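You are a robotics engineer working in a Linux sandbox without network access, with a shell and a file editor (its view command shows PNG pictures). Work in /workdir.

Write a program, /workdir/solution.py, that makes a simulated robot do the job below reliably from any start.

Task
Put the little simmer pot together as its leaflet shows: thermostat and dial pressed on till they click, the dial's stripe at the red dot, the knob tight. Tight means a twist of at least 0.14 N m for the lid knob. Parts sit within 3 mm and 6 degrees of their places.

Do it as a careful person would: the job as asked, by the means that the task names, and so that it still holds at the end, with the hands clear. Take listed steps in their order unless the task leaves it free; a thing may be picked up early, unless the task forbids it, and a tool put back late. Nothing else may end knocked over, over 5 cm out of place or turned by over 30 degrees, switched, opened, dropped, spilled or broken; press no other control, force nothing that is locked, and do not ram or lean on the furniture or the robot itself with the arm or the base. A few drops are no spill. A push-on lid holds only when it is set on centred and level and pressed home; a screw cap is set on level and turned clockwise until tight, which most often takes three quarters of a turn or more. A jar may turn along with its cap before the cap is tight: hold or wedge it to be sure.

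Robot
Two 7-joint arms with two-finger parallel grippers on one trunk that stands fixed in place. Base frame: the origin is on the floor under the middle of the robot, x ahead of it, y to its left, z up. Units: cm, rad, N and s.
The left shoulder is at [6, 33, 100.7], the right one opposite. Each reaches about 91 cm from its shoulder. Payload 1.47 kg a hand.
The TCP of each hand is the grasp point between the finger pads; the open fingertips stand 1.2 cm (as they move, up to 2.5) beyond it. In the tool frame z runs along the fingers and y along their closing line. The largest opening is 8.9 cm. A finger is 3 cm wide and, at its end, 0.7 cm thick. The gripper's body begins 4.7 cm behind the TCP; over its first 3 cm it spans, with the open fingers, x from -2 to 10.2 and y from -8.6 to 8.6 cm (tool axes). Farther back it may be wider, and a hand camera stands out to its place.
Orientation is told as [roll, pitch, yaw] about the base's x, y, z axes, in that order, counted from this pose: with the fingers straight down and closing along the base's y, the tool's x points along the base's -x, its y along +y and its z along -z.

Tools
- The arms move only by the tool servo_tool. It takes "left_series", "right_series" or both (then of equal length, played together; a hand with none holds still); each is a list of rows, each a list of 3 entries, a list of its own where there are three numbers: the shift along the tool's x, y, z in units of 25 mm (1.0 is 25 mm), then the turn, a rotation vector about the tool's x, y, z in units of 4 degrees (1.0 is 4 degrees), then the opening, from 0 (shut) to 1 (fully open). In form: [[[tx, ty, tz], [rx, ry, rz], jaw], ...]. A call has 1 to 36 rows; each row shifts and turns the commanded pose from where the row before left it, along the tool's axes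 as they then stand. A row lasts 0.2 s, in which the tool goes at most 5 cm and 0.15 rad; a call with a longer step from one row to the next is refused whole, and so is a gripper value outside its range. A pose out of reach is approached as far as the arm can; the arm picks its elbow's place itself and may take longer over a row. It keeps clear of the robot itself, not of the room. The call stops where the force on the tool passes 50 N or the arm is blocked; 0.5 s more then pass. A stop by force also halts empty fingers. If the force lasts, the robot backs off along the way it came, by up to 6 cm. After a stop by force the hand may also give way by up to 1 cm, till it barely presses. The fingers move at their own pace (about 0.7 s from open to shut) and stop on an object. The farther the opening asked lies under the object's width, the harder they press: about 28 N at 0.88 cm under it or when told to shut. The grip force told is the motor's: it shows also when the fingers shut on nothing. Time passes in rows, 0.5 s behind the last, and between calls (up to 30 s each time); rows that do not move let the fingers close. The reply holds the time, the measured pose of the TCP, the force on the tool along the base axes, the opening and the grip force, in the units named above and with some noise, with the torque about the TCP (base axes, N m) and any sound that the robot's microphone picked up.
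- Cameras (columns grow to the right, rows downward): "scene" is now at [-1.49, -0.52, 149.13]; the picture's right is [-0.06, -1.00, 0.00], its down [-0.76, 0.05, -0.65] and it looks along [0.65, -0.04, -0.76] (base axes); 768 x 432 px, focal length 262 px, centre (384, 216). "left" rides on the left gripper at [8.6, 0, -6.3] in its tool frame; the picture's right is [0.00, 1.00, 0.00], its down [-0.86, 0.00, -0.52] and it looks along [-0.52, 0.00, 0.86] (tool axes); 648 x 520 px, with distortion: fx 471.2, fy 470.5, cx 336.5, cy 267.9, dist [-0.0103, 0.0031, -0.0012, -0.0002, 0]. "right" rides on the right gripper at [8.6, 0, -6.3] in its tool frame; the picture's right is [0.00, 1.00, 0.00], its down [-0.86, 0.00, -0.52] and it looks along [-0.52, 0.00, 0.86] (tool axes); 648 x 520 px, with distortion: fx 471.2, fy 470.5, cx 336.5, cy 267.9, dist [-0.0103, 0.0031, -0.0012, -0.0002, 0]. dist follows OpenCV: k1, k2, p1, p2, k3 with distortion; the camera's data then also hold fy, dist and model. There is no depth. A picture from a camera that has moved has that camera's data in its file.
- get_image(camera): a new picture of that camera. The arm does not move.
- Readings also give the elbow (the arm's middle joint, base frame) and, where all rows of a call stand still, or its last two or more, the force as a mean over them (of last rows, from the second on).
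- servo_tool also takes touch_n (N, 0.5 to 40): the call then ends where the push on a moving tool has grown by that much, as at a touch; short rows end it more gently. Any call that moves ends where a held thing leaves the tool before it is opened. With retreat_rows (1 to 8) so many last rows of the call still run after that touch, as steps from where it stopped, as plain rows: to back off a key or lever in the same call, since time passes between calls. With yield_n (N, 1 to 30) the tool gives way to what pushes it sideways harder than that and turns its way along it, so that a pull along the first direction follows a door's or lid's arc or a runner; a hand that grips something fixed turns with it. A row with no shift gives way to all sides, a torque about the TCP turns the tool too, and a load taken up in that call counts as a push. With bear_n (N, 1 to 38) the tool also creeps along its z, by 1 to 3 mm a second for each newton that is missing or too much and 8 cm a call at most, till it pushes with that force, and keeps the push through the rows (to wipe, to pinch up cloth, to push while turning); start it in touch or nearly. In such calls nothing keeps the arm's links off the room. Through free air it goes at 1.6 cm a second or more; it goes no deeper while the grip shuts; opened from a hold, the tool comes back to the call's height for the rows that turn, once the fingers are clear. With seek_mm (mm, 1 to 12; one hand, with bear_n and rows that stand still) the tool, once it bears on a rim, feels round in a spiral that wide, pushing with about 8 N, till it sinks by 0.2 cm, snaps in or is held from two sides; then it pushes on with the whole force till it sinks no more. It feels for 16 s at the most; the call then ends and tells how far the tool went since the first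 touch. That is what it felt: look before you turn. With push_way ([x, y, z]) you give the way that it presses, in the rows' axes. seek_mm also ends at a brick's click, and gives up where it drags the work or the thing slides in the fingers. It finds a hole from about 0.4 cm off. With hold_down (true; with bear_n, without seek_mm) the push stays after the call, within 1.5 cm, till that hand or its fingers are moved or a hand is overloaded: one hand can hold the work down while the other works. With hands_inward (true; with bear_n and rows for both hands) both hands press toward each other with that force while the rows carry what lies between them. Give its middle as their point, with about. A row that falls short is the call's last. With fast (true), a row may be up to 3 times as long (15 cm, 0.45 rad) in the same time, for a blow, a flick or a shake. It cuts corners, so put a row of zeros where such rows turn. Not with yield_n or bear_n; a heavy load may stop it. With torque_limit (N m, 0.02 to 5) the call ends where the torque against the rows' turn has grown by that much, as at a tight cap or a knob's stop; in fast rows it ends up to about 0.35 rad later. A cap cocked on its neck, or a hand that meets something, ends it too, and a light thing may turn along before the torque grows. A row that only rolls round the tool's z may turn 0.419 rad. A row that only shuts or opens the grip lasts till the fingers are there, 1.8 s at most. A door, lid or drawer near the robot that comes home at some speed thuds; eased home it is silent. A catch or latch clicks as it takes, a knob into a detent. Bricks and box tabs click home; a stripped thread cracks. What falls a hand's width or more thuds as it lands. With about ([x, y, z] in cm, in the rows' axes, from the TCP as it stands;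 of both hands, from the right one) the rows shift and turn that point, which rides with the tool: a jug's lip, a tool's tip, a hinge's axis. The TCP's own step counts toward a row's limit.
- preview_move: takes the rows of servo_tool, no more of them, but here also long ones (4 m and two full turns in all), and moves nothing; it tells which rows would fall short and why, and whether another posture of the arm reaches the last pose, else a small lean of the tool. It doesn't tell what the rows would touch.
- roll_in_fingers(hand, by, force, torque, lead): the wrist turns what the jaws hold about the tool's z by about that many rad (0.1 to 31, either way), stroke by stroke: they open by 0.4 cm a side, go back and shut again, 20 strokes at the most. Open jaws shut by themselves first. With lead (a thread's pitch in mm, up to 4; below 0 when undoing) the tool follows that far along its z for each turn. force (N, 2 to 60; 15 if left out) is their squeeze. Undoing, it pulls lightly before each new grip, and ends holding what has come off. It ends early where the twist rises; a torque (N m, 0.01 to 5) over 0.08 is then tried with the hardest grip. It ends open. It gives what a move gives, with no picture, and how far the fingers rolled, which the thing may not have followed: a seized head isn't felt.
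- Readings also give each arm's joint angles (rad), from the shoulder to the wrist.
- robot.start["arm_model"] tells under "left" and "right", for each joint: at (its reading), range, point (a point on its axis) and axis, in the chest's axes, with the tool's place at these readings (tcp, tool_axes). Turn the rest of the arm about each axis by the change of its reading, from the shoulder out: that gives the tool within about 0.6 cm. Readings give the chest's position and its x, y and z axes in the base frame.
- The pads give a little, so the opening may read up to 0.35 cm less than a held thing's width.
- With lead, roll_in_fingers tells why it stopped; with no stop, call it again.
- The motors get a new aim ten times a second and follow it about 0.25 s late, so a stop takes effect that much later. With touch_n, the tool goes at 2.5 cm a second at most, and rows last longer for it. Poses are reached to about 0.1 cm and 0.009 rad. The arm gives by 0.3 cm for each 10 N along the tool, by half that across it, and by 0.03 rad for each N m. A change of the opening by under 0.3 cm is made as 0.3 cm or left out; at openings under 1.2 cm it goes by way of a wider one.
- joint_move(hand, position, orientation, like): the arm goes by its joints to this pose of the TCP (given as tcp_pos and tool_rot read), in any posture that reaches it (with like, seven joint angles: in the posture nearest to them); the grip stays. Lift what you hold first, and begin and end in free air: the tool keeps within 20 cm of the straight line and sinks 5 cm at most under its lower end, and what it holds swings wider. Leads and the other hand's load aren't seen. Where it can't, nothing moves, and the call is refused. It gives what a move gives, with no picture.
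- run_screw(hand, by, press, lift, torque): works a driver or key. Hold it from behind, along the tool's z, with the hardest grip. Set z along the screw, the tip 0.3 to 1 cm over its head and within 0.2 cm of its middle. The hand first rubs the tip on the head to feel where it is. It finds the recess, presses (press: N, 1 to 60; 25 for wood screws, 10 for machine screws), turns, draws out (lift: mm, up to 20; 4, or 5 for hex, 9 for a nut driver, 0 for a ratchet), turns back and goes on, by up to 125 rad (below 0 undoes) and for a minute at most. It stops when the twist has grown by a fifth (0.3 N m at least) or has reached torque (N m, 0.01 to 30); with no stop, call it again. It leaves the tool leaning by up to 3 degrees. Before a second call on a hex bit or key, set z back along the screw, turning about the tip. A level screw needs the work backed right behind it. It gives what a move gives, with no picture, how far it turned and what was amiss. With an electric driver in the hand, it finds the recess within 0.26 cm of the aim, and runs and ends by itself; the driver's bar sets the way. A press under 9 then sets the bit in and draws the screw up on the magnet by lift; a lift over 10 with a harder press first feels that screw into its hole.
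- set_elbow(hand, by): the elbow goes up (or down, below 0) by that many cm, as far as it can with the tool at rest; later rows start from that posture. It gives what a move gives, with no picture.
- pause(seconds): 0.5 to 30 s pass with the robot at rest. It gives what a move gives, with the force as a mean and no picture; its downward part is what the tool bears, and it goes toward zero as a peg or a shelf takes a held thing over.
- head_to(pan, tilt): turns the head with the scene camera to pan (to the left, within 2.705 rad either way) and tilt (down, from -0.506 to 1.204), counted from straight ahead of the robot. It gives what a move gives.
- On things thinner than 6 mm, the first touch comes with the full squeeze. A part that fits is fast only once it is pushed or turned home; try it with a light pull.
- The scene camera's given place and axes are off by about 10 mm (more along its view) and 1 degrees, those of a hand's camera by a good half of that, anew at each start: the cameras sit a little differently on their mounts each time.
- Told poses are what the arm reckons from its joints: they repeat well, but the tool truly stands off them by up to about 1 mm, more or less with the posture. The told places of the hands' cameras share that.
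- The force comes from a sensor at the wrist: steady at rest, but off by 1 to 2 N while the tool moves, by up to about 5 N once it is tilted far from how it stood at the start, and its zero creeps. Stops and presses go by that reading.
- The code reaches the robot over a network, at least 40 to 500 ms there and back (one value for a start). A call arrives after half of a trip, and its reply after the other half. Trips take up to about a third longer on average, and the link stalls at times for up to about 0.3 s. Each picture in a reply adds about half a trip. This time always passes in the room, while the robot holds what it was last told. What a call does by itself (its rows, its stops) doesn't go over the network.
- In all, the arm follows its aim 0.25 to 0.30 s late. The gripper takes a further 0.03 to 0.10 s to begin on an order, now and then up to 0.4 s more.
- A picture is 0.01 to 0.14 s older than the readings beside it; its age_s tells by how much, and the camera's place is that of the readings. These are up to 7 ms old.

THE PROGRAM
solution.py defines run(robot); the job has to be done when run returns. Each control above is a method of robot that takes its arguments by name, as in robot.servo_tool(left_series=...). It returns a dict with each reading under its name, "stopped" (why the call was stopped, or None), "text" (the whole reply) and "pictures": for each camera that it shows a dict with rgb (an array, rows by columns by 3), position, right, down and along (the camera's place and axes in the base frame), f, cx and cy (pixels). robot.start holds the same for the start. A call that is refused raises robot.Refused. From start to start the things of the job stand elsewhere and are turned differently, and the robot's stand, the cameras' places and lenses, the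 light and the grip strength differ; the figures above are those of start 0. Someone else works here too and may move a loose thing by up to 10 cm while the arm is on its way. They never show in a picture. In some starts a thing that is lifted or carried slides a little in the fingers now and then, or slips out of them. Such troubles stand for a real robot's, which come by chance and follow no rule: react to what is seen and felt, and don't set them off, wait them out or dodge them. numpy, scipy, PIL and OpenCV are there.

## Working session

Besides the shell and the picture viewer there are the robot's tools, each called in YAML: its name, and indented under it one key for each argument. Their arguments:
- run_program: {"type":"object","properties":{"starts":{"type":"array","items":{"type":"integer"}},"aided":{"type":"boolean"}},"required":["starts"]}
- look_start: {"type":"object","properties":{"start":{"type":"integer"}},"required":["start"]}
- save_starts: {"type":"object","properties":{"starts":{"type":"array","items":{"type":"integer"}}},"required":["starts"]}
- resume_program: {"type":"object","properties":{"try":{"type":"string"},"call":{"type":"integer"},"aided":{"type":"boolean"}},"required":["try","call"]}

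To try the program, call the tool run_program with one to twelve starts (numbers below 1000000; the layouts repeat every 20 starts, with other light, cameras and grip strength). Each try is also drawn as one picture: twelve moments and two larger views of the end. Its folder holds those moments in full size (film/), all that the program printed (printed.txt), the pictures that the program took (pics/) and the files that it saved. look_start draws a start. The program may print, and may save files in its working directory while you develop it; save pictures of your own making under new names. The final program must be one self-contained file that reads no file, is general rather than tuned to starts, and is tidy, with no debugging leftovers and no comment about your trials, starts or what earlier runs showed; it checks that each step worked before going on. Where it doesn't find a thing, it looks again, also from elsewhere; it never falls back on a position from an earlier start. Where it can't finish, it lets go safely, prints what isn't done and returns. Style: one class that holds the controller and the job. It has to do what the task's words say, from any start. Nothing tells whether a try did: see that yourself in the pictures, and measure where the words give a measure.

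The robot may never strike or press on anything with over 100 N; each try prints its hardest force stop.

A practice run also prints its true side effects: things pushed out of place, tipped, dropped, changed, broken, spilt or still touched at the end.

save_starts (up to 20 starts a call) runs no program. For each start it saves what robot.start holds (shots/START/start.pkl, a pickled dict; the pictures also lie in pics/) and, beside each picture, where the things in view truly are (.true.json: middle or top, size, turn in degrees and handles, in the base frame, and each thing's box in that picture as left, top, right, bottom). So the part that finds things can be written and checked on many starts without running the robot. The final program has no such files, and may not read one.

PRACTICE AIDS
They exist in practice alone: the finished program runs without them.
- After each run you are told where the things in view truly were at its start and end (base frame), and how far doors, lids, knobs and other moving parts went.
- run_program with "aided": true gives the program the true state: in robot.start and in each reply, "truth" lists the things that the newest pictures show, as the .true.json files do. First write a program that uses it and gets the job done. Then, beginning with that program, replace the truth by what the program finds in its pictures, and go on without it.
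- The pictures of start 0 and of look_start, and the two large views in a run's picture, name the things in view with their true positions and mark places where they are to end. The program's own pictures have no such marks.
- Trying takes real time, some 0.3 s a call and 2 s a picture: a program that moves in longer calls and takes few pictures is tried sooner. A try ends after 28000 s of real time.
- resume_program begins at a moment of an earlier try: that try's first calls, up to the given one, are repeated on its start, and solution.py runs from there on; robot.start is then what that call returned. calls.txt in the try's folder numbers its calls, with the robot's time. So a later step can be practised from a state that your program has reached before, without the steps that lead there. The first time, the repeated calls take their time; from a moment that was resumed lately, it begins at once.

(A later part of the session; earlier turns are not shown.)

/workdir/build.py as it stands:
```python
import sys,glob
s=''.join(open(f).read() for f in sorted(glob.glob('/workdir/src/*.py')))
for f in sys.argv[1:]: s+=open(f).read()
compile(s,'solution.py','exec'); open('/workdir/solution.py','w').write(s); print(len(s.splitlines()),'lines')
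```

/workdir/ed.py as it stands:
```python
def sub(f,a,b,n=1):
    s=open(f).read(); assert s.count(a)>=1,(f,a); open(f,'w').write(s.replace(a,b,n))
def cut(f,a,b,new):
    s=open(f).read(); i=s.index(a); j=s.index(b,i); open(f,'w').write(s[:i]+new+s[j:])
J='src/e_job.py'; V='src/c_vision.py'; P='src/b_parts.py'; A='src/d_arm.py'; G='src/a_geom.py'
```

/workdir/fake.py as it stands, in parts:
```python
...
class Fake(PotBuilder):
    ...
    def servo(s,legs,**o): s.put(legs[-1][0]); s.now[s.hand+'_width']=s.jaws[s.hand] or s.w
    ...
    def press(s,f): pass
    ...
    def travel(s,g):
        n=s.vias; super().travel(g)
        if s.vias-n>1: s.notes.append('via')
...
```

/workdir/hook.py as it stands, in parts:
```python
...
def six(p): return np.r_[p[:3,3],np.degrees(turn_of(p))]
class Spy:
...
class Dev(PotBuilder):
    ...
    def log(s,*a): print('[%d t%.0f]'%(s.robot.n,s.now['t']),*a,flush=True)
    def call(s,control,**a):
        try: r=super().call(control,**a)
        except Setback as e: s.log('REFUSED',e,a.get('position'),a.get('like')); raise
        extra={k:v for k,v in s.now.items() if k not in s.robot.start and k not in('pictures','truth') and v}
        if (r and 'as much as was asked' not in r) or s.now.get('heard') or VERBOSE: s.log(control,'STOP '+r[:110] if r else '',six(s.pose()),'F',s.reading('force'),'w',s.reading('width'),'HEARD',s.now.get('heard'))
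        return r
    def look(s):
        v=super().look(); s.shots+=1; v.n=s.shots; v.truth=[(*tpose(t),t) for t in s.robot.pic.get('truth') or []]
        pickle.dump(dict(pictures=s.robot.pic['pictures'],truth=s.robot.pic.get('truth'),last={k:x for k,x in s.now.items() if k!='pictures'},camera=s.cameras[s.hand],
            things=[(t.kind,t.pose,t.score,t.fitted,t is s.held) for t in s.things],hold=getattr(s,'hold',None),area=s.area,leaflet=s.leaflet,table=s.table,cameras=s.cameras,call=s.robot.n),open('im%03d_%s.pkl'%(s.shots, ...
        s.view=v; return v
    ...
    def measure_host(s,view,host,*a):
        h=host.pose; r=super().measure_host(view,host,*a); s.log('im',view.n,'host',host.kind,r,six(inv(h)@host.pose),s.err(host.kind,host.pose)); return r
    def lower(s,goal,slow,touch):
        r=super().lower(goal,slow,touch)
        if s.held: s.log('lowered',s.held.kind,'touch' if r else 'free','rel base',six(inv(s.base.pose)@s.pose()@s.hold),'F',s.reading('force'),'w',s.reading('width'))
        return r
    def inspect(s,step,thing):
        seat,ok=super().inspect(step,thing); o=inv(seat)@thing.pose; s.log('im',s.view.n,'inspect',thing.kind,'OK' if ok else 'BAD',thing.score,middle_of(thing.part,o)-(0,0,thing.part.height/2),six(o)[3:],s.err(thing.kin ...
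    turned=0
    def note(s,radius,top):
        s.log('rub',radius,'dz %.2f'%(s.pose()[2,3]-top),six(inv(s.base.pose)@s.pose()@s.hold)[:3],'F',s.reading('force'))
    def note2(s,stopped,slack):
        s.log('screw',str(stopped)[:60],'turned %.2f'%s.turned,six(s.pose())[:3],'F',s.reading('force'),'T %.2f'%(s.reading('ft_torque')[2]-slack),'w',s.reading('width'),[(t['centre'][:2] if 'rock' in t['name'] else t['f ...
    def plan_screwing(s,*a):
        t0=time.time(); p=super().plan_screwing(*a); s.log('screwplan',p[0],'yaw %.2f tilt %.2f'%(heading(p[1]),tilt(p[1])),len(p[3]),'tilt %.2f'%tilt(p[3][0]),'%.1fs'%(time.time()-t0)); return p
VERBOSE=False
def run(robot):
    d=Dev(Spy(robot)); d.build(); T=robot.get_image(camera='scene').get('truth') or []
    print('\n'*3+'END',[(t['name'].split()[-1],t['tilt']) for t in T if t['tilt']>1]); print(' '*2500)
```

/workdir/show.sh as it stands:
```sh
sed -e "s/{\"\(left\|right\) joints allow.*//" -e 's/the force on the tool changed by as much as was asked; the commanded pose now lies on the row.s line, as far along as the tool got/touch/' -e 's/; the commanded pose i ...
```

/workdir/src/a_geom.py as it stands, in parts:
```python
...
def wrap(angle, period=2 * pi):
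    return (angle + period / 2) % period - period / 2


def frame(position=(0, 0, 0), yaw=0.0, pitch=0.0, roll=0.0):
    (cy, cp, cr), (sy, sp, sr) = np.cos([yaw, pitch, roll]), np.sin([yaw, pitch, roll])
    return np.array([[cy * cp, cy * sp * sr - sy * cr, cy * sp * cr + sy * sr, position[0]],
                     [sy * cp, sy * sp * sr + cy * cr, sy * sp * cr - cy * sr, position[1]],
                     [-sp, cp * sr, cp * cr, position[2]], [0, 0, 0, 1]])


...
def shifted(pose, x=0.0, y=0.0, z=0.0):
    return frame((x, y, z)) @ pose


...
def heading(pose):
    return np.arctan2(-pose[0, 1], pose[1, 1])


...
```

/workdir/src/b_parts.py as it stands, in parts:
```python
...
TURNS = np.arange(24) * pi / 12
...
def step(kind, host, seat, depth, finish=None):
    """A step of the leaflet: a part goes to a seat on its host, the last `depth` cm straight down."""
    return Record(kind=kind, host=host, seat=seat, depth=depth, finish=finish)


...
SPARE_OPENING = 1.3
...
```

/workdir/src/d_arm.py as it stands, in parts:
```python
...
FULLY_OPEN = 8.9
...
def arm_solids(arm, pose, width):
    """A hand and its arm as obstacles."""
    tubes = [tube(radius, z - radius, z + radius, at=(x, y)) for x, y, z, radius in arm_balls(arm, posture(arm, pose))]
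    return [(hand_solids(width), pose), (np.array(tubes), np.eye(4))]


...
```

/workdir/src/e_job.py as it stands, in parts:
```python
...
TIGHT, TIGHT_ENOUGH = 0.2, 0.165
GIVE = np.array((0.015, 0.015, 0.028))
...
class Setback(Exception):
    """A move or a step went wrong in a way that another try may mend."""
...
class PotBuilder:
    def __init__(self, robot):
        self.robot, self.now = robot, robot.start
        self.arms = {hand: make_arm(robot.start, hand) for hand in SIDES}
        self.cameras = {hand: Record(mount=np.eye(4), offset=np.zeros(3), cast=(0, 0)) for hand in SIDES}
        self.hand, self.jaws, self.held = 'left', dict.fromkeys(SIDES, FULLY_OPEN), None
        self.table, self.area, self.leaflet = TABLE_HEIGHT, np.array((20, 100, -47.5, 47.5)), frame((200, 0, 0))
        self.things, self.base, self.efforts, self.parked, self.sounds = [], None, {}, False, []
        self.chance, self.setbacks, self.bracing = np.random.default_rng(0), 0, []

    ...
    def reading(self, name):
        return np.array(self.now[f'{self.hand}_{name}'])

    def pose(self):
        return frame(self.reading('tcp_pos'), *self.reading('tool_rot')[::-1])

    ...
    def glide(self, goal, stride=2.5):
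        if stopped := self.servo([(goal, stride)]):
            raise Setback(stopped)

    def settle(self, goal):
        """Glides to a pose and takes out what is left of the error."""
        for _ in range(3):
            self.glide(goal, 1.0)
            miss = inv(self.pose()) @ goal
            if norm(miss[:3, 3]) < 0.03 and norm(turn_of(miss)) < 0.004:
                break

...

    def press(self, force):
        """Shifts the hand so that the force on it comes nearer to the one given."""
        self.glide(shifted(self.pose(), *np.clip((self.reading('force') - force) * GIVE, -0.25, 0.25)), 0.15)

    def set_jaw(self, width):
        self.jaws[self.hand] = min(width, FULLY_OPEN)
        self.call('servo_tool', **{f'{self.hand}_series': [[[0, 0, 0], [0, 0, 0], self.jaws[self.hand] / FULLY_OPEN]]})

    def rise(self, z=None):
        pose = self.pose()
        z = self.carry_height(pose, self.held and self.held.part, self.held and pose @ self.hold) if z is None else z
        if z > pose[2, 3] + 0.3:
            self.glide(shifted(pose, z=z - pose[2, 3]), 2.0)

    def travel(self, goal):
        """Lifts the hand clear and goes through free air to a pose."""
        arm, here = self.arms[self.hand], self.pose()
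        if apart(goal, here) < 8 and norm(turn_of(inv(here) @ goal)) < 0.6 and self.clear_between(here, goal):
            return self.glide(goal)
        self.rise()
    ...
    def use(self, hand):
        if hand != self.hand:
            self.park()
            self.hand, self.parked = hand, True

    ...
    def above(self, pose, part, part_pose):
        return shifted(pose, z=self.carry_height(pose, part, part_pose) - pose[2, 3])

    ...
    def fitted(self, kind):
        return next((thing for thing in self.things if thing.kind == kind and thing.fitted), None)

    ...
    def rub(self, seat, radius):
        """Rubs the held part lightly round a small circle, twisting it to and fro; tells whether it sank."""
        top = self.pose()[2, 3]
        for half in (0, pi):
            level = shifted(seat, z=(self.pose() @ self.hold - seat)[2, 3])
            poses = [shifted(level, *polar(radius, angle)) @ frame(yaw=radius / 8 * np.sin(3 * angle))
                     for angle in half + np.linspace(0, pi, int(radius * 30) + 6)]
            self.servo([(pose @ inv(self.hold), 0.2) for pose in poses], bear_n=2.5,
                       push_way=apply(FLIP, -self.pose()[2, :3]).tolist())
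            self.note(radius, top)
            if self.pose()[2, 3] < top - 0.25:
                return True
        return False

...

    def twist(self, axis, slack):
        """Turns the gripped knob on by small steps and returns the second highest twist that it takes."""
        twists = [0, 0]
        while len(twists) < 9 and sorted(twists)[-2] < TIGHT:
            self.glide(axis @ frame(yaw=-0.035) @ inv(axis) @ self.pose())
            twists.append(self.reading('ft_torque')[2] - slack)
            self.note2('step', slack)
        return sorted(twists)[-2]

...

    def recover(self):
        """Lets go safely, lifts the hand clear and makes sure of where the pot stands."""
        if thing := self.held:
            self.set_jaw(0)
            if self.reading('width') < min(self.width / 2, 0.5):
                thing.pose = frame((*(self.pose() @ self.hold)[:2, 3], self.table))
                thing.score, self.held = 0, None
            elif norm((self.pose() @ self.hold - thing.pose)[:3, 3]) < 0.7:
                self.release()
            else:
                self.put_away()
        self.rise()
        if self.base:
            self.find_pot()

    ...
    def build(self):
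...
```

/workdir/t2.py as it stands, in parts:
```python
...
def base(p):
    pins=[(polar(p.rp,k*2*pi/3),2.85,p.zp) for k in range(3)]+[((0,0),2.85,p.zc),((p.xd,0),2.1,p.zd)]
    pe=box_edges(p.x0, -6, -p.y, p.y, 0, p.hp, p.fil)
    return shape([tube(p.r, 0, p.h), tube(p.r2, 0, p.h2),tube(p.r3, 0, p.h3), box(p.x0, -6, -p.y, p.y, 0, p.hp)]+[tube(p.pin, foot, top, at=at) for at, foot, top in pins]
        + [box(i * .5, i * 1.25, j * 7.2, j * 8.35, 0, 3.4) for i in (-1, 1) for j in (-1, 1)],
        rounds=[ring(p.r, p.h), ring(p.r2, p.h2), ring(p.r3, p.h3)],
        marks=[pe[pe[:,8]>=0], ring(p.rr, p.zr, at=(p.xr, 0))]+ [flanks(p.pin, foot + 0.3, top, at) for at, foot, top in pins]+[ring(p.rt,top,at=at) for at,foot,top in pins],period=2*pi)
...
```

```bash
cd /workdir && for s in 13 17 3 8; do echo == $s; sh show.sh runs/016_start$s 150 | grep -v "^[0-9]* screw " | grep -v "plan \|hold \|host \|OK\|lowered\|torque grew" | cut -c1-150 | head -30; done
```

```text
== 13
28 area [41.11 104.36 -48.97 51.03] leaflet [84.36 -5.22 74.06 . . 10.31] missing [] [right [-.01 .21 .44 -.23 -.07 .85] [-.07 .05 .05] left [-.19 .32
28 base6910.71 spacer5120.91 lid71-400.87 spacer45-90.85 spacer49-30.85 handle49-200.85 handle48-340.76 shell69210.75 knob49-250.73 shield75400.72 the
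63 servo_tool [59.75 .3 80.41 -.31 -.59 90.07] F [-3.6 -2.3 17.6] w .0 HEARD snap
125 servo_tool [69.84 1.32 82.39 36.14 -.32 -176.02] F [-5.2 2.6 15.8] w .0 HEARD snap
148 rub .05 dz -.96 [3.55 .08 4.32] F [1. -.6 .2]
249 rub .05 dz -.02 [-. .06 2.84] F [-1. -.7 1.2]
250 rub .05 dz -.38 [. -.01 2.42] F [-.8 . -2.3]
276 rub .05 dz -.55 [.05 8.98 10.83] F [.7 .1 -.1]
307 im 53 inspect handle BAD .81 [-.15 .08 -.22] [3.69 1.44 -2.21] err [.02 . -.1 ] -2.4
the knob does not get tight
the knob does not get tight
the knob does not get tight
the knob does not get tight
the knob does not get tight



END [handle 3 handle 3]
 
== 17
28 area [21.48 85.23 -48.57 50.93] leaflet [65.23 -5.82 74.11 . . -1.15] missing [] [right [-.58 -.32 -.67 -.46 .88 -.77] [-.06 -.03 -.03] left [.22 .
28 base5010.69 spacer31210.86 handle28-310.85 thermostat3814L0.85 spacer36230.85 lid54-370.82 spacer28150.81 knob35-290.77 shell51200.77 handle31-120.
50 rub .05 dz -.67 [-9.73 .04 2.35] F [.5 .1 -.1]
64 servo_tool [40.25 .45 80.47 .36 .47 -165.18] F [-3.9 -3.8 19.2] w .0 HEARD snap
130 REFUSED joint_move was refused: it found no way there; nothing moved [37.046422318823495 -12.744802849877573 89.93082719811113] [1.103460098470361
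156 rub .05 dz .00 [.01 .06 4.02] F [-1.6 1.1 3.5]
157 rub .05 dz -.02 [-.04 .02 4. ] F [-2.1 2. 2.7]
158 rub .1 dz .02 [-.03 -.01 4.02] F [-.9 2.6 2. ]
159 rub .1 dz .03 [.04 -.13 4.03] F [-2.1 1.1 1.1]
160 rub .16 dz -.04 [-. .04 3.99] F [.6 -1. 2.3]
161 rub .16 dz -.48 [-.02 -.08 3.55] F [-2.4 -.5 .2]
175 servo_tool [49.94 1.08 82.13 .45 -.05 -60.1 ] F [-3.8 -2.9 17.1] w .0 HEARD snap
248 rub .05 dz -.72 [-1.87 -3.06 4.65] F [.2 -.7 -.1]
298 rub .05 dz -.19 [-.01 .07 2.69] F [-.5 -.4 -1.7]
299 rub .05 dz -.71 [-.02 -.07 2.17] F [-3.9 -.7 .8]
the knob does not get tight
the knob does not get tight
the knob does not get tight
the knob does not get tight
the knob does not get tight



END [handle 3 handle 3]
 
== 3
28 area [21.09 80.84 -54.24 45.76] leaflet [60.84 -.49 74. . . 2.29] missing [] [right [-.1 .64 -.69 -.15 -.19 .05] [-.07 -.01 .05] left [.08 .13 -.41
28 base46-60.74 lid42-430.92 thermostat376L0.85 spacer28-60.83 crock50-240.82 spacer33120.80 handle27-360.79 shell49110.77 handle38-200.74 spacer42330
60 servo_tool [36.62 -6.28 80.34 -.13 -.27 -164.78] F [-3.2 -2.3 16.7] w .0 HEARD snap
158 servo_tool [46.24 -6. 82.01 .51 .05 -59.93] F [-3.9 -2.8 20. ] w .0 HEARD snap
367 servo_tool STOP stopped in row 8 right hand: the held thing left the tool [42.42 -43.38 93.75 -.1 .27 153.61] F [-.3 . .5] w .0 HEARD None
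stopped in row 8 right hand: the held thing left the tool
the knob does not get tight
the knob does not get tight
the knob does not get tight
the knob does not get tight
the knob does not get tight
the knob does not get tight
Not done: screw the knob



END [handle 3 handle 3]
 
== 8
28 area [30.85 96.1 -54.06 45.94] leaflet [76.1 -9.81 74.14 . . -6.88] missing [] [right [-.15 -.19 -1.84 .41 -.15 .28] [-.05 -.02 .04] left [-.51 .41
28 base58-30.76 lid62-480.92 crock53-250.89 spacer45110.84 spacer55280.81 spacer52400.80 handle3550.77 shell60150.76 handle43-480.75 shield69360.72 th
61 servo_tool [48.41 -4. 80.41 -.48 -.63 105.02] F [-4. -2.7 16.7] w .0 HEARD snap
109 rub .05 dz .00 [.04 -.05 4.02] F [-.7 -.5 2.7]
110 rub .05 dz -.63 [-.02 .02 3.39] F [-.1 . .5]
124 servo_tool [58.14 -3.35 82.13 -.52 -.3 59.87] F [-3. 2.3 13.8] w .0 HEARD snap



END [handle 3 handle 3]
 
```

```bash
cd /workdir && sh show.sh runs/016_start3 150 | grep -v "^[0-9]* screw " | grep  "inspect\|lowered" | cut -c1-130 | head -60
```

```text
48 lowered dial touch rel base [-9.72 -.02 2.21 -.23 .42 179.92] F [.4 .1 .2] w 2.76
53 im 17 inspect dial OK .75 [-.07 -.04 .15] [.25 -.12 -1.5 ] err [-. . .17] -.9
85 lowered shield touch rel base [-.03 -.06 3.08 -.39 -.04 -.1 ] F [. .1 . ] w .44
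90 im 21 inspect shield OK .77 [.02 -.11 .04] [-.15 -.3 .06] err [. .01 .05] .4
104 lowered thermostat touch rel base [-10.99 11.31 .99 -89.45 53.97 89.47] F [.4 . -.1] w 2.6
124 lowered thermostat touch rel base [-9.87 -20.59 .41 -12.92 13.39 86.98] F [.4 . 1.1] w 1.96
145 lowered thermostat touch rel base [.03 .02 3.17 .03 -.06 45.73] F [.5 .2 1.3] w 2.0
150 im 30 inspect thermostat OK .71 [-.01 -.01 .03] [.41 .54 .73] err [-.05 -.01 .06] .0
180 lowered spacer touch rel base [3.6 .06 3.19 .21 .2 -120.99] F [.4 . 1. ] w 1.48
185 im 34 inspect spacer OK .81 [-.04 -.04 .01] [-.58 -.3 -.11] err [-.09 -. .01] .0
204 lowered spacer touch rel base [-1.74 3.09 3.16 -.38 -.08 88.33] F [.2 . 1.4] w 1.56
209 im 38 inspect spacer OK .73 [.04 -.07 .05] [-.41 -2.89 -.06] err [-.04 .07 .02] .0
229 lowered spacer touch rel base [-1.8 -3.17 3.16 -.12 -. -.52] F [-.2 .1 .7] w 1.6
234 im 42 inspect spacer OK .85 [-.02 -.07 .02] [-.13 .82 -.02] err [.02 -.01 -.02] .0
253 lowered plate touch rel base [.05 -.04 4.85 -. .16 120.05] F [-.2 .3 -.9] w .44
258 im 46 inspect plate OK .70 [-.07 -.04 -.02] [-.15 -.12 .34] err [.02 -.05 -.06] .6
277 lowered shell touch rel base [-.06 -.06 2.05 -.16 .11 -89.91] F [. .4 -.7] w .44
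282 im 50 inspect shell OK .63 [.11 .01 -.01] [.26 -.02 -.15] err [. -.11 -.06] .3
302 lowered handle touch rel base [-.09 -9.07 9.94 .27 -.22 -90.82] F [-.1 -.2 1.1] w 4.2
307 im 54 inspect handle OK .66 [.08 -.04 -.03] [-.4 -.19 -.08] err [-.03 -.07 .04] -.4
326 lowered handle touch rel base [.05 9.02 9.89 -.05 .11 89.34] F [-.3 -.3 1. ] w 4.2
331 im 58 inspect handle OK .71 [.04 -.05 -.02] [-.67 5.56 -.3 ] err [-.04 -.1 .04] -.4
350 lowered crock touch rel base [.01 -.01 5.68 -.18 -.21 14.84] F [.2 -.1 -1.8] w 2.04
355 im 62 inspect crock OK .82 [.06 .05 .01] [.04 .19 -.1 ] err [-.06 -.03 -.03] .0
391 lowered lid touch rel base [.18 .11 13.06 -.01 .02 -.17] F [-.2 -.4 1. ] w 2.2
396 im 70 inspect lid OK .94 [.06 .02 .02] [-.08 .14 -. ] err [-.07 -. .01] .0
415 lowered knob touch rel base [.16 .06 17.09 -.03 .02 -.8 ] F [. -.3 1.4] w 3.2
420 im 74 inspect knob OK .64 [.02 .01 -.01] [.17 .05 -.47] err [-.03 -.03 . ] .0
```

```bash
cd /workdir
cat > /tmp/e1.py <<'E'
from ed import *
cut(J,'    def press(self, force):','    def set_jaw(','''    def press(self, force):
        """Shifts the hand so that the force on it comes nearer to the one given."""
        self.glide(shifted(self.pose(), *np.clip((self.reading('force') - force) * GIVE, -0.25, 0.25)), 0.15)

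    def bear(self, hand, force):
        """Has either hand keep up a force, as a stop of the other one may have eased it."""
        working, self.hand = self.hand, hand
        try:
            for _ in range(6):
                if norm(self.reading('force') - force) > 2.5:
                    self.press(force)
        finally:
            self.hand = working

    def twist_about(self, axis):
        """The torque on the hand about an upright axis."""
        return (self.reading('ft_torque') + np.cross((self.pose() - axis)[:3, 3], self.reading('force') - self.idle) / 100)[2]

''')
cut(J,'    def twist(self, axis, slack):','    def recover(self):','''    def tighten(self, axis, slack):
        """Turns the gripped knob on by small steps and returns the second highest twist that it takes."""
        twists = [0, 0]
        while len(twists) < 9 and sorted(twists)[-2] < TIGHT:
            self.glide(axis @ frame(yaw=-0.035) @ inv(axis) @ self.pose())
            twists.append(self.twist_about(axis) - slack)
        return sorted(twists)[-2]

    def turn_knob(self, knob, stroke, hold_lid):
        """Turns the knob stroke by stroke, following it where it pushes sideways, till it is tight."""
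        opening, axis, twist = 2 * knob.part.radius + SPARE_OPENING, frame(knob.pose[:3, 3]), 0
        stroke = [inv(axis) @ pose for pose in stroke]
        self.set_jaw(opening)
        self.travel(shifted(axis @ stroke[0], z=5))
        self.measure_host(self.look(), self.fitted('lid'))
        axis = frame(knob.pose[:3, 3])
        if self.lower(axis @ stroke[0], 0.5, 4):
            raise Setback('the fingers met something on their way to the knob')
        for _ in range(int(36 / (TURNS[1] * (len(stroke) - 2)))):
            hold_lid()
            self.settle(axis @ stroke[0])
            self.idle = self.reading('force')
            slack = self.twist_about(axis)
            self.set_jaw(0)
            if abs(self.reading('width') - 2 * knob.part.radius) > 0.5:
                raise Setback('the knob is not between the fingers')
            pushed = self.reading('force') - self.idle
            legs = [(shifted(axis @ pose, z=-0.006 * k), 1) for k, pose in enumerate(stroke[1:-1])]
            stopped = self.servo(legs, torque_limit=TIGHT)
            pushed += self.reading('force') - self.idle
            before, twist = twist, 0
            if stopped or self.twist_about(axis) - slack > 0.09:
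                hold_lid()
                twist = self.tighten(axis, slack)
            self.set_jaw(opening)
            if twist > TIGHT or min(twist, before) > TIGHT_ENOUGH:
                return
            axis = shifted(axis, *np.clip(0.35 * pushed * GIVE, -0.1, 0.1)[:2])
            nearest = np.argmin([abs(wrap(heading(pose) - heading(self.pose()))) for pose in stroke])
            self.servo([(axis @ pose, 1) for pose in stroke[nearest::-1]])
        raise Setback('the knob does not get tight')

    def screw(self, step):
        """One hand presses on the lid's rim, on either side of the knob, while the other turns the knob."""
        knob, lid = self.fitted(step.kind), self.fitted(step.host)
        holder, brace, turner, stroke = self.plan_screwing(knob, lid)
        self.use(holder)
        self.set_jaw(FULLY_OPEN)
        self.travel(self.above(brace, None, None))
        self.glide(shifted(brace, z=1.5), 1.5)
        force = self.reading('force') + (0, 0, 13)
        if not self.lower(shifted(brace, z=-0.6), 2.0, 3):
            raise Setback('the fingers did not meet the lid')
        self.bear(holder, force)
        self.hand, self.bracing = turner, arm_solids(self.arms[holder], brace, FULLY_OPEN)
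        try:
            self.turn_knob(knob, stroke, partial(self.bear, holder, force))
        finally:
            self.set_jaw(2 * knob.part.radius + SPARE_OPENING)
            self.glide(shifted(self.pose(), z=4), 0.7)
            self.use(holder)
            self.bracing = []
            self.glide(shifted(self.pose(), z=2), 0.5)

''')
sub(J,"            self.note(radius, top)\n","")
sub(J,"self.chance, self.setbacks, self.bracing = np.random.default_rng(0), 0, []","self.chance, self.setbacks, self.bracing, self.idle = np.random.default_rng(0), 0, [], np.zeros(3)")
H='hook.py'
cut(H,'    turned=0','    def plan_screwing','''    def rub(s,seat,radius):
        top=s.pose()[2,3]; r=super().rub(seat,radius); s.log('rub',radius,'dz %.2f'%(s.pose()[2,3]-top),six(inv(s.base.pose)@s.pose()@s.hold)[:3],'F',s.reading('force')); return r
    def state(s):
        return [(t['centre'][:2] if 'rock' in t['name'] else t['foot_top_z'][0],t['yaw']) for t in (s.robot.get_image(camera='scene').get('truth') or []) if t['name'].split()[-1] in('knob','lid','crock')]
    def bear(s,hand,force):
        f=np.array(s.now[hand+'_force']); n=s.robot.n; super().bear(hand,force)
        if s.robot.n>n: s.log('screw bear',f,'>',np.array(s.now[hand+'_force']),s.robot.n-n)
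    def twist_about(s,axis):
        r=super().twist_about(axis); s.tw=getattr(s,'tw',[])+[r]; return r
    def tighten(s,axis,slack):
        a=s.state(); s.log('screw before',np.array(s.tw)[1::2]-np.array(s.tw)[::2],a); s.tw=[]; r=super().tighten(axis,slack); s.log('screw tighten',np.array(s.tw)-slack,'F',s.reading('force')-s.idle,s.state()); s.tw=[]; return r
    def turn_knob(s,*a):
        s.tw=[]; s.log('screw start',s.state()); super().turn_knob(*a); s.log('screw end',s.state())
''')
sub(H,"        try: r=super().call(control,**a)\n","        if s.now['t']>LIMIT: raise TimeoutError\n        try: r=super().call(control,**a)\n")
sub(H,"VERBOSE=False","VERBOSE=False; LIMIT=1250")
sub(H,"d=Dev(Spy(robot)); d.build(); T=","d=Dev(Spy(robot))\n    try: d.build()\n    except TimeoutError: print('TIME GUARD')\n    T=")
E
PYTHONPATH=. python3 /tmp/e1.py; head -24 src/a_geom.py; grep -n "note\|turned" fake.py
```

```text
"""Puts the little simmer pot together in the order of its leaflet.

Every part is known by its shape.  The shapes are fitted to the edges in the hand cameras' pictures to
find the parts on the table, in the fingers and on the pot, and they serve to keep the hands clear.
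Lengths are in cm, angles in rad, poses are 4 x 4 matrices.  A hand's pose has its origin at the TCP, z
pointing back along the fingers, y along their closing line and x away from the camera.
"""
import re
from contextlib import suppress
from functools import cache
from itertools import chain, product
from types import SimpleNamespace as Record

import cv2
import numpy as np
from numpy import pi
from numpy.linalg import inv, norm
from scipy.optimize import least_squares
from scipy.spatial.transform import Rotation

# ---------------------------------------------------------------------------------------------- poses


def wrap(angle, period=2 * pi):
14:        s.A=np.array((x-23,x+35,min(y-49.5,min(t.pose[1,3] for t in s.truth)-5.8),max(y+49.5,max(t.pose[1,3] for t in s.truth)+5.8))); s.notes=[]; s.now=dict(s.now); s.vias=0
17:        if q is None: s.notes.append('servo-out'); q=s.reading('joint angles')
31:    def note2(s,*a): pass
32:    def note(s,*a): pass
35:        t0=time.time(); p=super().plan_screwing(*a); s.notes.append('SCREW holder %s yaw %.2f tilt %.2f q %s; n%d tilt %.2f %.1fs'%(p[0],heading(p[1]),tilt(p[1]),posture(s.arms[p[0]],p[1]),len(p[3]),tilt(p[3][0]),time.time()-t0)); return p
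43:        if s.vias-n>1: s.notes.append('via')
46:        p=s.last; s.notes.append('%s:%s%.2f%s c%.1f'%(s.held.kind[:5],s.hand[0],tilt(p.thing.pose@p.grip),'>%.2f'%tilt(p.target@p.grip) if tilt(p.thing.pose)>1 else '',p.cost)); super().release()
56:                if norm(d[:3,3])>5 or norm(turn_of(d))>0.35: s.notes.append('look%s%d(%.0f,%.1f)'%(hand[0],k,norm(d[:3,3]),norm(turn_of(d))))
62:    print(i,'%.0fs'%(time.time()-t0),' | '.join(b.notes),flush=True)
```

```bash
cd /workdir && cat > /tmp/e2.py <<'E'
from ed import *
sub(J,"self.reading('force') - self.idle) / 100)[2]","self.reading('force')) / 100)[2]")
sub(J,"""            self.idle = self.reading('force')
            slack = self.twist_about(axis)
""","""            idle, slack = self.reading('force'), self.twist_about(axis)
""")
sub(J,"- self.idle","- idle",2)
sub(J,"self.chance, self.setbacks, self.bracing, self.idle = np.random.default_rng(0), 0, [], np.zeros(3)","self.chance, self.setbacks, self.bracing = np.random.default_rng(0), 0, []")
sub(G,"from functools import cache","from functools import cache, partial")
sub('hook.py',"s.reading('force')-s.idle","s.reading('force')")
sub('hook.py',"np.array(s.tw)[1::2]-np.array(s.tw)[::2]","np.array(s.tw)")
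E
PYTHONPATH=. python3 /tmp/e2.py; grep -n "idle" src/e_job.py; python3 build.py hook.py; python3 -m pyflakes solution.py 2>&1 | head; timeout 200 python3 fake.py 4 2>&1 | tail -5 | cut -c1-600
```

```text
706:            idle, slack = self.reading('force'), self.twist_about(axis)
710:            pushed = self.reading('force') - idle
713:            pushed += self.reading('force') - idle
1644 lines
python3.13: No module named pyflakes
         ~~~~~~~^^
  File "<string>", line 1557, in build
  File "<string>", line 1545, in attempt
  File "<string>", line 1509, in screw
TypeError: Fake.turn_knob() takes 3 positional arguments but 4 were given
```

```bash
cd /workdir && cat fake.py
```

```text
import sys,json,glob,pickle,time
exec(''.join(open(f).read() for f in sorted(glob.glob('/workdir/src/*.py')))+open('/workdir/hook.py').read())
class FakeRobot:
    class Refused(Exception): pass
    def __init__(s,start): s.start=start
class Fake(PotBuilder):
    def setup(s,i,jit=None):
        T={}
        for f in glob.glob(f'shots/{i}/pics/*.true.json'):
            for t in json.load(open(f))['things']: T[t['name'],tuple(t['centre'])]=t
        s.truth=[thing_at(*tpose(t),0.7) for t in T.values() if t['name'].split()[-1] in SHAPES]
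        s.B=[t for t in s.truth if t.kind=='base'][0]; L=[t for t in T.values() if 'leaf' in t['name']]; x,y=s.B.pose[:2,3]
        s.L=frame((L[0]['centre'][0]-9.3,L[0]['centre'][1],74),np.radians(L[0]['yaw']+90)) if L else frame((x+17,y,74))
        s.A=np.array((x-23,x+35,min(y-49.5,min(t.pose[1,3] for t in s.truth)-5.8),max(y+49.5,max(t.pose[1,3] for t in s.truth)+5.8))); s.notes=[]; s.now=dict(s.now); s.vias=0
    def put(s,pose,q=None):
        h=s.hand; q=posture(s.arms[h],pose) if q is None else q
        if q is None: s.notes.append('servo-out'); q=s.reading('joint angles')
        s.now.update({h+'_tcp_pos':pose[:3,3],h+'_tool_rot':Rotation.from_matrix(pose[:3,:3]).as_euler('xyz'),h+'_joint angles':q})
    def call(s,control,**a):
        if control=='joint_move': s.put(frame(a['position'],*a['orientation'][::-1]),np.array(a['like'])); s.vias+=1
        s.now[s.hand+'_width']=s.jaws[s.hand] or s.w
    def servo(s,legs,**o): s.put(legs[-1][0]); s.now[s.hand+'_width']=s.jaws[s.hand] or s.w
    def look(s): return Record(hand=s.pose())
    def observe(s,*a): pass
    def measure_hold(s,*a): return 1
    def inspect(s,step,thing): return thing.pose,True
    def press(s,f): pass
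    def find_pot(s): pass
    def click(s,t): s.sounds=['snap']; super().click(t)
    def turn_knob(s,knob,stroke): s.travel(shifted(stroke[0],z=5)); s.put(shifted(stroke[-2],z=4))
    def note2(s,*a): pass
    def note(s,*a): pass
    def feel_in(s,seat): s.put(seat@inv(s.hold)); return True
    def plan_screwing(s,*a):
        t0=time.time(); p=super().plan_screwing(*a); s.notes.append('SCREW holder %s yaw %.2f tilt %.2f q %s; n%d tilt %.2f %.1fs'%(p[0],heading(p[1]),tilt(p[1]),posture(s.arms[p[0]],p[1]),len(p[3]),tilt(p[3][0]),time.time()-t0)); return p
    def measure_host(s,v,h): return 1
    def plan(s,*a,**k):
        p=super().plan(*a,**k)
        if p: s.w=p.width; s.last=p
        return p
    def travel(s,g):
        n=s.vias; super().travel(g)
        if s.vias-n>1: s.notes.append('via')
    def lower(s,goal,slow,touch): s.put(goal); return slow==2.0
    def release(s):
        p=s.last; s.notes.append('%s:%s%.2f%s c%.1f'%(s.held.kind[:5],s.hand[0],tilt(p.thing.pose@p.grip),'>%.2f'%tilt(p.target@p.grip) if tilt(p.thing.pose)>1 else '',p.cost)); super().release()
    def survey(s):
        s.use('right'); s.travel(frame((52,-2,112),-pi/2,0.45))
        s.base=s.B; s.B.fitted=True; s.things=[s.B]; x,y,_=s.B.pose[:3,3]
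        s.area, s.leaflet = np.array((x - 25, x + 35, y - 47.5, y + 47.5)), frame((x + 10, y, s.table))
        for hand,side in SIDES.items():
            s.use(hand); point=apply(s.B.pose,(-1,0,3)); az=bearing(s.arms[hand],point)
            W=[(point,span,az+side*turn,pitch) for turn,pitch,span in [(0.6, 0, 27), (2.2, 0.1, 30), (3.6, 0.5, 24), (5.4, 0, 24)]]+[(np.array((x-3,y+side*aside,74)),47,side*pi/2,pitch) for aside,pitch in ((10,.4),(37,.2))]
            for k,w in enumerate(W):
                s.look_at(*w); d=inv(aimed_at(*w))@s.pose()
                if norm(d[:3,3])>5 or norm(turn_of(d))>0.35: s.notes.append('look%s%d(%.0f,%.1f)'%(hand[0],k,norm(d[:3,3]),norm(turn_of(d))))
        s.things=s.truth; s.area=s.A; s.leaflet=s.L
for i in map(int,sys.argv[1:]):
    t0=time.time(); b=Fake(FakeRobot(pickle.load(open(f'shots/{i}/start.pkl','rb')))); b.setup(i)
    try: b.build()
    except Setback as e: print('SETBACK',e)
    print(i,'%.0fs'%(time.time()-t0),' | '.join(b.notes),flush=True)
```

```bash
cd /workdir && sed -i 's/def turn_knob(s,knob,stroke):/def turn_knob(s,knob,stroke,hold):/; /def note/d' fake.py; timeout 200 python3 fake.py 4 2>&1 | tail -5 | cut -c1-600; cat > undef.py <<'E'
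import ast,sys,builtins,re
src=open('solution.py').read(); t=ast.parse(src)
defined=set(dir(builtins))
for n in ast.walk(t):
    if isinstance(n,(ast.FunctionDef,ast.ClassDef)): defined.add(n.name)
    if isinstance(n,ast.Name) and isinstance(n.ctx,ast.Store): defined.add(n.id)
    if isinstance(n,ast.arg): defined.add(n.arg)
    if isinstance(n,ast.alias): defined.add((n.asname or n.name).split('.')[0])
    if isinstance(n,ast.ExceptHandler) and n.name: defined.add(n.name)
used={n.id for n in ast.walk(t) if isinstance(n,ast.Name) and isinstance(n.ctx,ast.Load)}
attrs={n.attr for n in ast.walk(t) if isinstance(n,ast.Attribute)}
print('undefined',used-defined)
print('unused',defined-used-attrs-set(dir(builtins)))
meth={n.name for n in ast.walk(t) if isinstance(n,ast.FunctionDef)}|{n.attr for n in ast.walk(t) if isinstance(n,ast.Attribute) and isinstance(n.ctx,ast.Store)}
print('self?',{n.attr for n in ast.walk(t) if isinstance(n,ast.Attribute) and isinstance(n.value,ast.Name) and n.value.id in('self','s')}-meth)
E
python3 undef.py
```

```text
4 53s dial:r0.00 c2.7 | shiel:l0.00 c2.9 | therm:l0.30>0.30 c2.9 | therm:l0.45>0.82 c5.3 | therm:l0.00 c2.7 | space:l0.00 c2.9 | space:l0.00 c2.8 | space:l0.15 c4.1 | plate:l0.00 c1.8 | shell:l0.00 c1.3 | via | handl:r0.00 c1.5 | handl:r0.00 c2.9 | crock:r0.00 c1.5 | lid:r0.00 c1.7 | knob:r0.15 c2.1 | SCREW holder right yaw -0.00 tilt 1.10 q [ 0.83  0.18  0.    2.3  -1.87  0.76 -0.71]; n12 tilt 0.00 8.8s | via
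undefined set()
unused {'screw', '__getattr__', 'click', '_', 'wood_share', 'extra', '__init__'}
self? set()
```

run_program:
  starts: [40,41,44,46,49,50,51,55,56,59,45,52]
  aided: true

```text
start 40: the simulator could not run this start; take another

start 41: the simulator could not run this start; take another

start 44: the program did not end by itself; ended at 51 s after 28 calls; force stops 0; side effects: none; picture: runs/017_start44/film.png
truly, at the start (base frame, cm): simmer pot base middle [51.6, -0.2, 76.8], turned -92.0 degrees; gold heat shield middle [74.6, 26.7, 74.7], turned 153.0 degrees; ceramic spacer middle [33.6, 3.5, 74.9], turned 79.0 degrees; ceramic spacer middle [59.7, 46.1, 74.9], turned -102.0 degrees; ceramic spacer middle [30.0, -4.2, 74.9], turned 153.0 degrees; grey heating plate middle [37.5, 39.4, 75.0], turned -132.0 degrees; white pot shell middle [52.8, 18.5, 79.1], turned -1.0 degrees; black side handle middle [32.7, -12.2, 75.0], turned 33.0 degrees; black side handle middle [35.4, -33.3, 75.0], turned -19.0 degrees; little crock middle [47.7, -19.2, 78.0], turned -91.0 degrees; little glass lid middle [52.0, -37.3, 76.4], turned -98.0 degrees; blue thermostat middle [51.3, 29.2, 75.0], turned -139.0 degrees; lid knob middle [33.7, -19.6, 75.3], turned 99.0 degrees; orange dial middle [35.1, -40.0, 74.9], turned -141.0 degrees; simmer pot leaflet middle [75.1, -9.4, 87.3], turned -92.0 degrees
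truly, at the end (base frame, cm): simmer pot base middle [51.6, -0.2, 76.8], turned -92.0 degrees; gold heat shield middle [74.6, 26.7, 74.7], turned 153.0 degrees; ceramic spacer middle [33.6, 3.5, 74.9], turned 79.0 degrees; ceramic spacer middle [59.7, 46.1, 74.9], turned -102.0 degrees; ceramic spacer middle [30.0, -4.2, 74.9], turned 153.0 degrees; grey heating plate middle [37.5, 39.4, 75.0], turned -132.0 degrees; white pot shell middle [52.8, 18.5, 79.1], turned -1.0 degrees; black side handle middle [32.7, -12.2, 75.0], turned 33.0 degrees; black side handle middle [35.4, -33.3, 75.0], turned -19.0 degrees; little crock middle [47.7, -19.2, 78.0], turned -91.0 degrees; little glass lid middle [52.0, -37.3, 76.4], turned -98.0 degrees; blue thermostat middle [51.3, 29.2, 75.0], turned -139.0 degrees; lid knob middle [33.7, -19.6, 75.3], turned 99.0 degrees; orange dial middle [35.1, -40.0, 74.9], turned -141.0 degrees

start 46: the program ran to its end; ended at 1032 s after 517 calls; force stops 0; side effects: none; picture: runs/017_start46/film.png
truly, at the start (base frame, cm): simmer pot base middle [60.8, 0.0, 76.8], turned -85.0 degrees; gold heat shield middle [71.5, 38.3, 74.7], turned -77.0 degrees; ceramic spacer middle [47.4, 21.3, 74.9], turned -52.0 degrees; ceramic spacer middle [52.0, 21.2, 74.9], turned -33.0 degrees; ceramic spacer middle [56.8, 15.9, 74.9], turned 90.0 degrees; grey heating plate middle [50.6, 39.1, 75.0], turned -79.0 degrees; white pot shell middle [72.3, 20.3, 79.1], turned -4.0 degrees; black side handle middle [54.3, -17.5, 75.0], turned -94.0 degrees; black side handle middle [46.1, -14.3, 75.0], turned 96.0 degrees; little crock middle [66.5, -18.7, 78.0], turned -92.0 degrees; little glass lid middle [70.3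, -35.9, 76.4], turned 83.0 degrees; blue thermostat middle [52.8, 12.2, 75.0], turned -97.0 degrees; lid knob middle [46.4, -30.6, 75.3], turned 159.0 degrees; orange dial middle [53.1, -36.6, 74.9], turned 62.0 degrees
truly, at the end (base frame, cm): simmer pot base middle [60.9, -0.2, 76.8], turned -86.0 degrees; gold heat shield middle [63.8, 0.0, 77.7], turned -85.0 degrees; ceramic spacer middle [67.4, 0.2, 78.1], turned 58.0 degrees; grey heating plate middle [63.8, -0.1, 80.0], turned -85.0 degrees; white pot shell middle [63.8, 0.0, 81.3], turned -86.0 degrees; black side handle middle [64.5, -8.9, 84.9], turned -86.0 degrees; black side handle middle [63.1, 9.0, 84.9], turned 94.0 degrees; little crock middle [63.8, 0.1, 83.7], turned -84.0 degrees; little glass lid middle [63.9, 0.0, 89.4], turned 93.0 degrees; blue thermostat middle [63.8, 0.0, 78.3], turned 62.0 degrees; lid knob middle [63.9, 0.0, 92.1], turned 157.0 degrees; orange dial middle [54.1, -0.8, 77.1], turned -84.0 degrees

start 49: the simulator could not run this start; take another

start 50: the simulator could not run this start; take another

start 51: the program ran to its end; ended at 798 s after 383 calls; force stops 0; side effects: none; picture: runs/017_start51/film.png
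truly, at the start (base frame, cm): simmer pot base middle [56.1, -12.7, 76.8], turned -90.0 degrees; gold heat shield middle [50.8, 29.2, 74.7], turned 1.0 degrees; ceramic spacer middle [41.7, -19.8, 74.9], turned -14.0 degrees; ceramic spacer middle [40.8, 21.9, 74.9], turned 94.0 degrees; ceramic spacer middle [38.1, -1.6, 74.9], turned -68.0 degrees; grey heating plate middle [46.7, 11.2, 75.0], turned -174.0 degrees; white pot shell middle [63.5, 4.5, 79.1], turned 0.0 degrees; black side handle middle [52.7, -37.2, 75.0], turned -141.0 degrees; black side handle middle [43.0, -43.0, 75.0], turned 3.0 degrees; little crock middle [65.6, -31.6, 78.0], turned -88.0 degrees; little glass lid middle [73.7, -52.6, 76.4], turned 129.0 degrees; blue thermostat middle [51.4, 0.3, 75.0], turned 14.0 degrees; lid knob middle [38.7, -26.5, 75.3], turned 166.0 degrees; orange dial middle [54.1, -48.2, 74.9], turned -148.0 degrees; simmer pot leaflet middle [88.6, -12.3, 87.3], turned -99.0 degrees
truly, at the end (base frame, cm): simmer pot base middle [56.1, -12.7, 76.8], turned -90.0 degrees; gold heat shield middle [50.8, 29.2, 74.7], turned 1.0 degrees; ceramic spacer middle [41.7, -19.8, 74.9], turned -14.0 degrees; ceramic spacer middle [40.8, 21.9, 74.9], turned 94.0 degrees; ceramic spacer middle [38.1, -1.6, 74.9], turned -68.0 degrees; grey heating plate middle [46.7, 11.2, 75.0], turned -174.0 degrees; white pot shell middle [63.5, 4.5, 79.1], turned 0.0 degrees; black side handle middle [52.7, -37.2, 75.0], turned -141.0 degrees; black side handle middle [43.0, -43.0, 75.0], turned 3.0 degrees; little crock middle [65.6, -31.6, 78.0], turned -88.0 degrees; little glass lid middle [73.7, -52.6, 76.4], turned 129.0 degrees; blue thermostat middle [51.4, 0.3, 75.0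], turned 14.0 degrees; lid knob middle [38.7, -26.5, 75.3], turned 166.0 degrees; orange dial middle [41.0, -47.9, 74.9], turned -96.0 degrees

start 55: the simulator could not run this start; take another

start 56: the simulator could not run this start; take another

start 59: the program ran to its end; ended at 1053 s after 495 calls; force stops 0; side effects: none; picture: runs/017_start59/film.png
truly, at the start (base frame, cm): simmer pot base middle [48.1, -4.0, 76.8], turned -90.0 degrees; gold heat shield middle [71.2, 32.2, 74.7], turned 19.0 degrees; ceramic spacer middle [40.8, 24.6, 74.9], turned -102.0 degrees; ceramic spacer middle [54.3, 28.3, 74.9], turned -94.0 degrees; ceramic spacer middle [30.7, -8.5, 74.9], turned 132.0 degrees; grey heating plate middle [38.6, 35.5, 75.0], turned 139.0 degrees; white pot shell middle [51.5, 13.8, 79.1], turned 5.0 degrees; black side handle middle [32.8, -16.6, 75.0], turned 82.0 degrees; black side handle middle [35.2, -46.7, 75.0], turned 63.0 degrees; little crock middle [50.2, -24.1, 78.0], turned -67.0 degrees; little glass lid middle [48.2, -45.5, 76.4], turned 94.0 degrees; blue thermostat middle [35.8, 12.0, 75.0], turned -50.0 degrees; lid knob middle [33.0, -24.8, 75.3], turned 19.0 degrees; orange dial middle [30.4, -32.6, 74.9], turned 160.0 degrees; simmer pot leaflet middle [77.5, -5.8, 87.3], turned -91.0 degrees
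truly, at the end (base frame, cm): simmer pot base middle [48.2, -4.0, 76.8], turned -89.0 degrees; white pot shell middle [51.0, -3.8, 81.3], turned -90.0 degrees; black side handle middle [51.1, -12.9, 84.9], turned -90.0 degrees; black side handle middle [51.0, 5.2, 84.9], turned 90.0 degrees; little crock middle [51.2, -3.7, 83.7], turned -73.0 degrees; little glass lid middle [51.1, -3.8, 89.4], turned 92.0 degrees; lid knob middle [51.1, -3.8, 92.1], turned 22.0 degrees; orange dial middle [41.3, -4.1, 77.1], turned -89.0 degrees

start 45: the program ran to its end; ended at 890 s after 423 calls; force stops 0; side effects: none; picture: runs/017_start45/film.png
truly, at the start (base frame, cm): simmer pot base middle [42.7, 1.2, 76.8], turned -90.0 degrees; gold heat shield middle [56.4, 39.8, 74.7], turned -62.0 degrees; ceramic spacer middle [27.4, 25.2, 74.9], turned 51.0 degrees; ceramic spacer middle [35.5, 12.4, 74.9], turned -107.0 degrees; ceramic spacer middle [35.4, -14.0, 74.9], turned -36.0 degrees; grey heating plate middle [33.7, 37.2, 75.0], turned -65.0 degrees; white pot shell middle [51.4, 20.2, 79.1], turned -3.0 degrees; black side handle middle [26.1, -20.6, 75.0], turned 147.0 degrees; black side handle middle [27.4, -10.1, 75.0], turned -151.0 degrees; little crock middle [49.1, -19.0, 78.0], turned -110.0 degrees; little glass lid middle [49.5, -39.0, 76.4], turned 6.0 degrees; blue thermostat middle [29.9, 16.8, 75.0], turned 135.0 degrees; lid knob middle [29.0, -31.2, 75.3], turned 136.0 degrees; orange dial middle [36.1, -28.8, 74.9], turned 172.0 degrees; simmer pot leaflet middle [73.6, -7.7, 87.3], turned -85.0 degrees
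truly, at the end (base frame, cm): simmer pot base middle [42.7, 1.2, 76.8], turned -90.0 degrees; gold heat shield middle [57.0, 39.7, 74.7], turned -55.0 degrees; ceramic spacer middle [27.4, 25.2, 74.9], turned 51.0 degrees; ceramic spacer middle [35.5, 12.4, 74.9], turned -107.0 degrees; ceramic spacer middle [35.4, -14.0, 74.9], turned -36.0 degrees; grey heating plate middle [33.7, 37.2, 75.0], turned -65.0 degrees; white pot shell middle [51.4, 20.2, 79.1], turned -3.0 degrees; black side handle middle [26.1, -20.6, 75.0], turned 147.0 degrees; black side handle middle [27.4, -10.1, 75.0], turned -151.0 degrees; little crock middle [49.1, -19.0, 78.0], turned -110.0 degrees; little glass lid middle [49.5, -39.0, 76.4], turned 6.0 degrees; blue thermostat middle [29.9, 16.8, 75.0], turned 135.0 degrees; lid knob middle [29.0, -31.2, 75.3], turned 136.0 degrees; orange dial middle [35.8, 1.2, 77.1], turned -90.0 degrees

start 52: the simulator could not run this start; take another
```

```bash
cd /workdir; ls runs | grep 017; for d in runs/017_*; do echo $d $(ls $d | wc -l) $(stat -c %y $d/printed.txt | cut -c12-19); done; tail -c 600 runs/017_start44/printed.txt; dmesg 2>/dev/null | tail -8; free -m
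```

```text
017_start40
017_start41
017_start44
017_start45
017_start46
017_start49
017_start50
017_start51
017_start52
017_start55
017_start56
017_start59
runs/017_start40 16 08:46:49
runs/017_start41 16 08:47:33
runs/017_start44 19 08:46:20
runs/017_start45 57 09:17:30
runs/017_start46 76 09:26:43
runs/017_start49 16 08:46:15
runs/017_start50 16 08:46:20
runs/017_start51 53 09:15:58
runs/017_start52 16 08:47:28
runs/017_start55 16 08:46:54
runs/017_start56 16 08:46:17
runs/017_start59 74 09:25:28
               total        used        free      shared  buff/cache   available
Mem:            3984         365        3379          13         463        3619
Swap:              0           0           0
```

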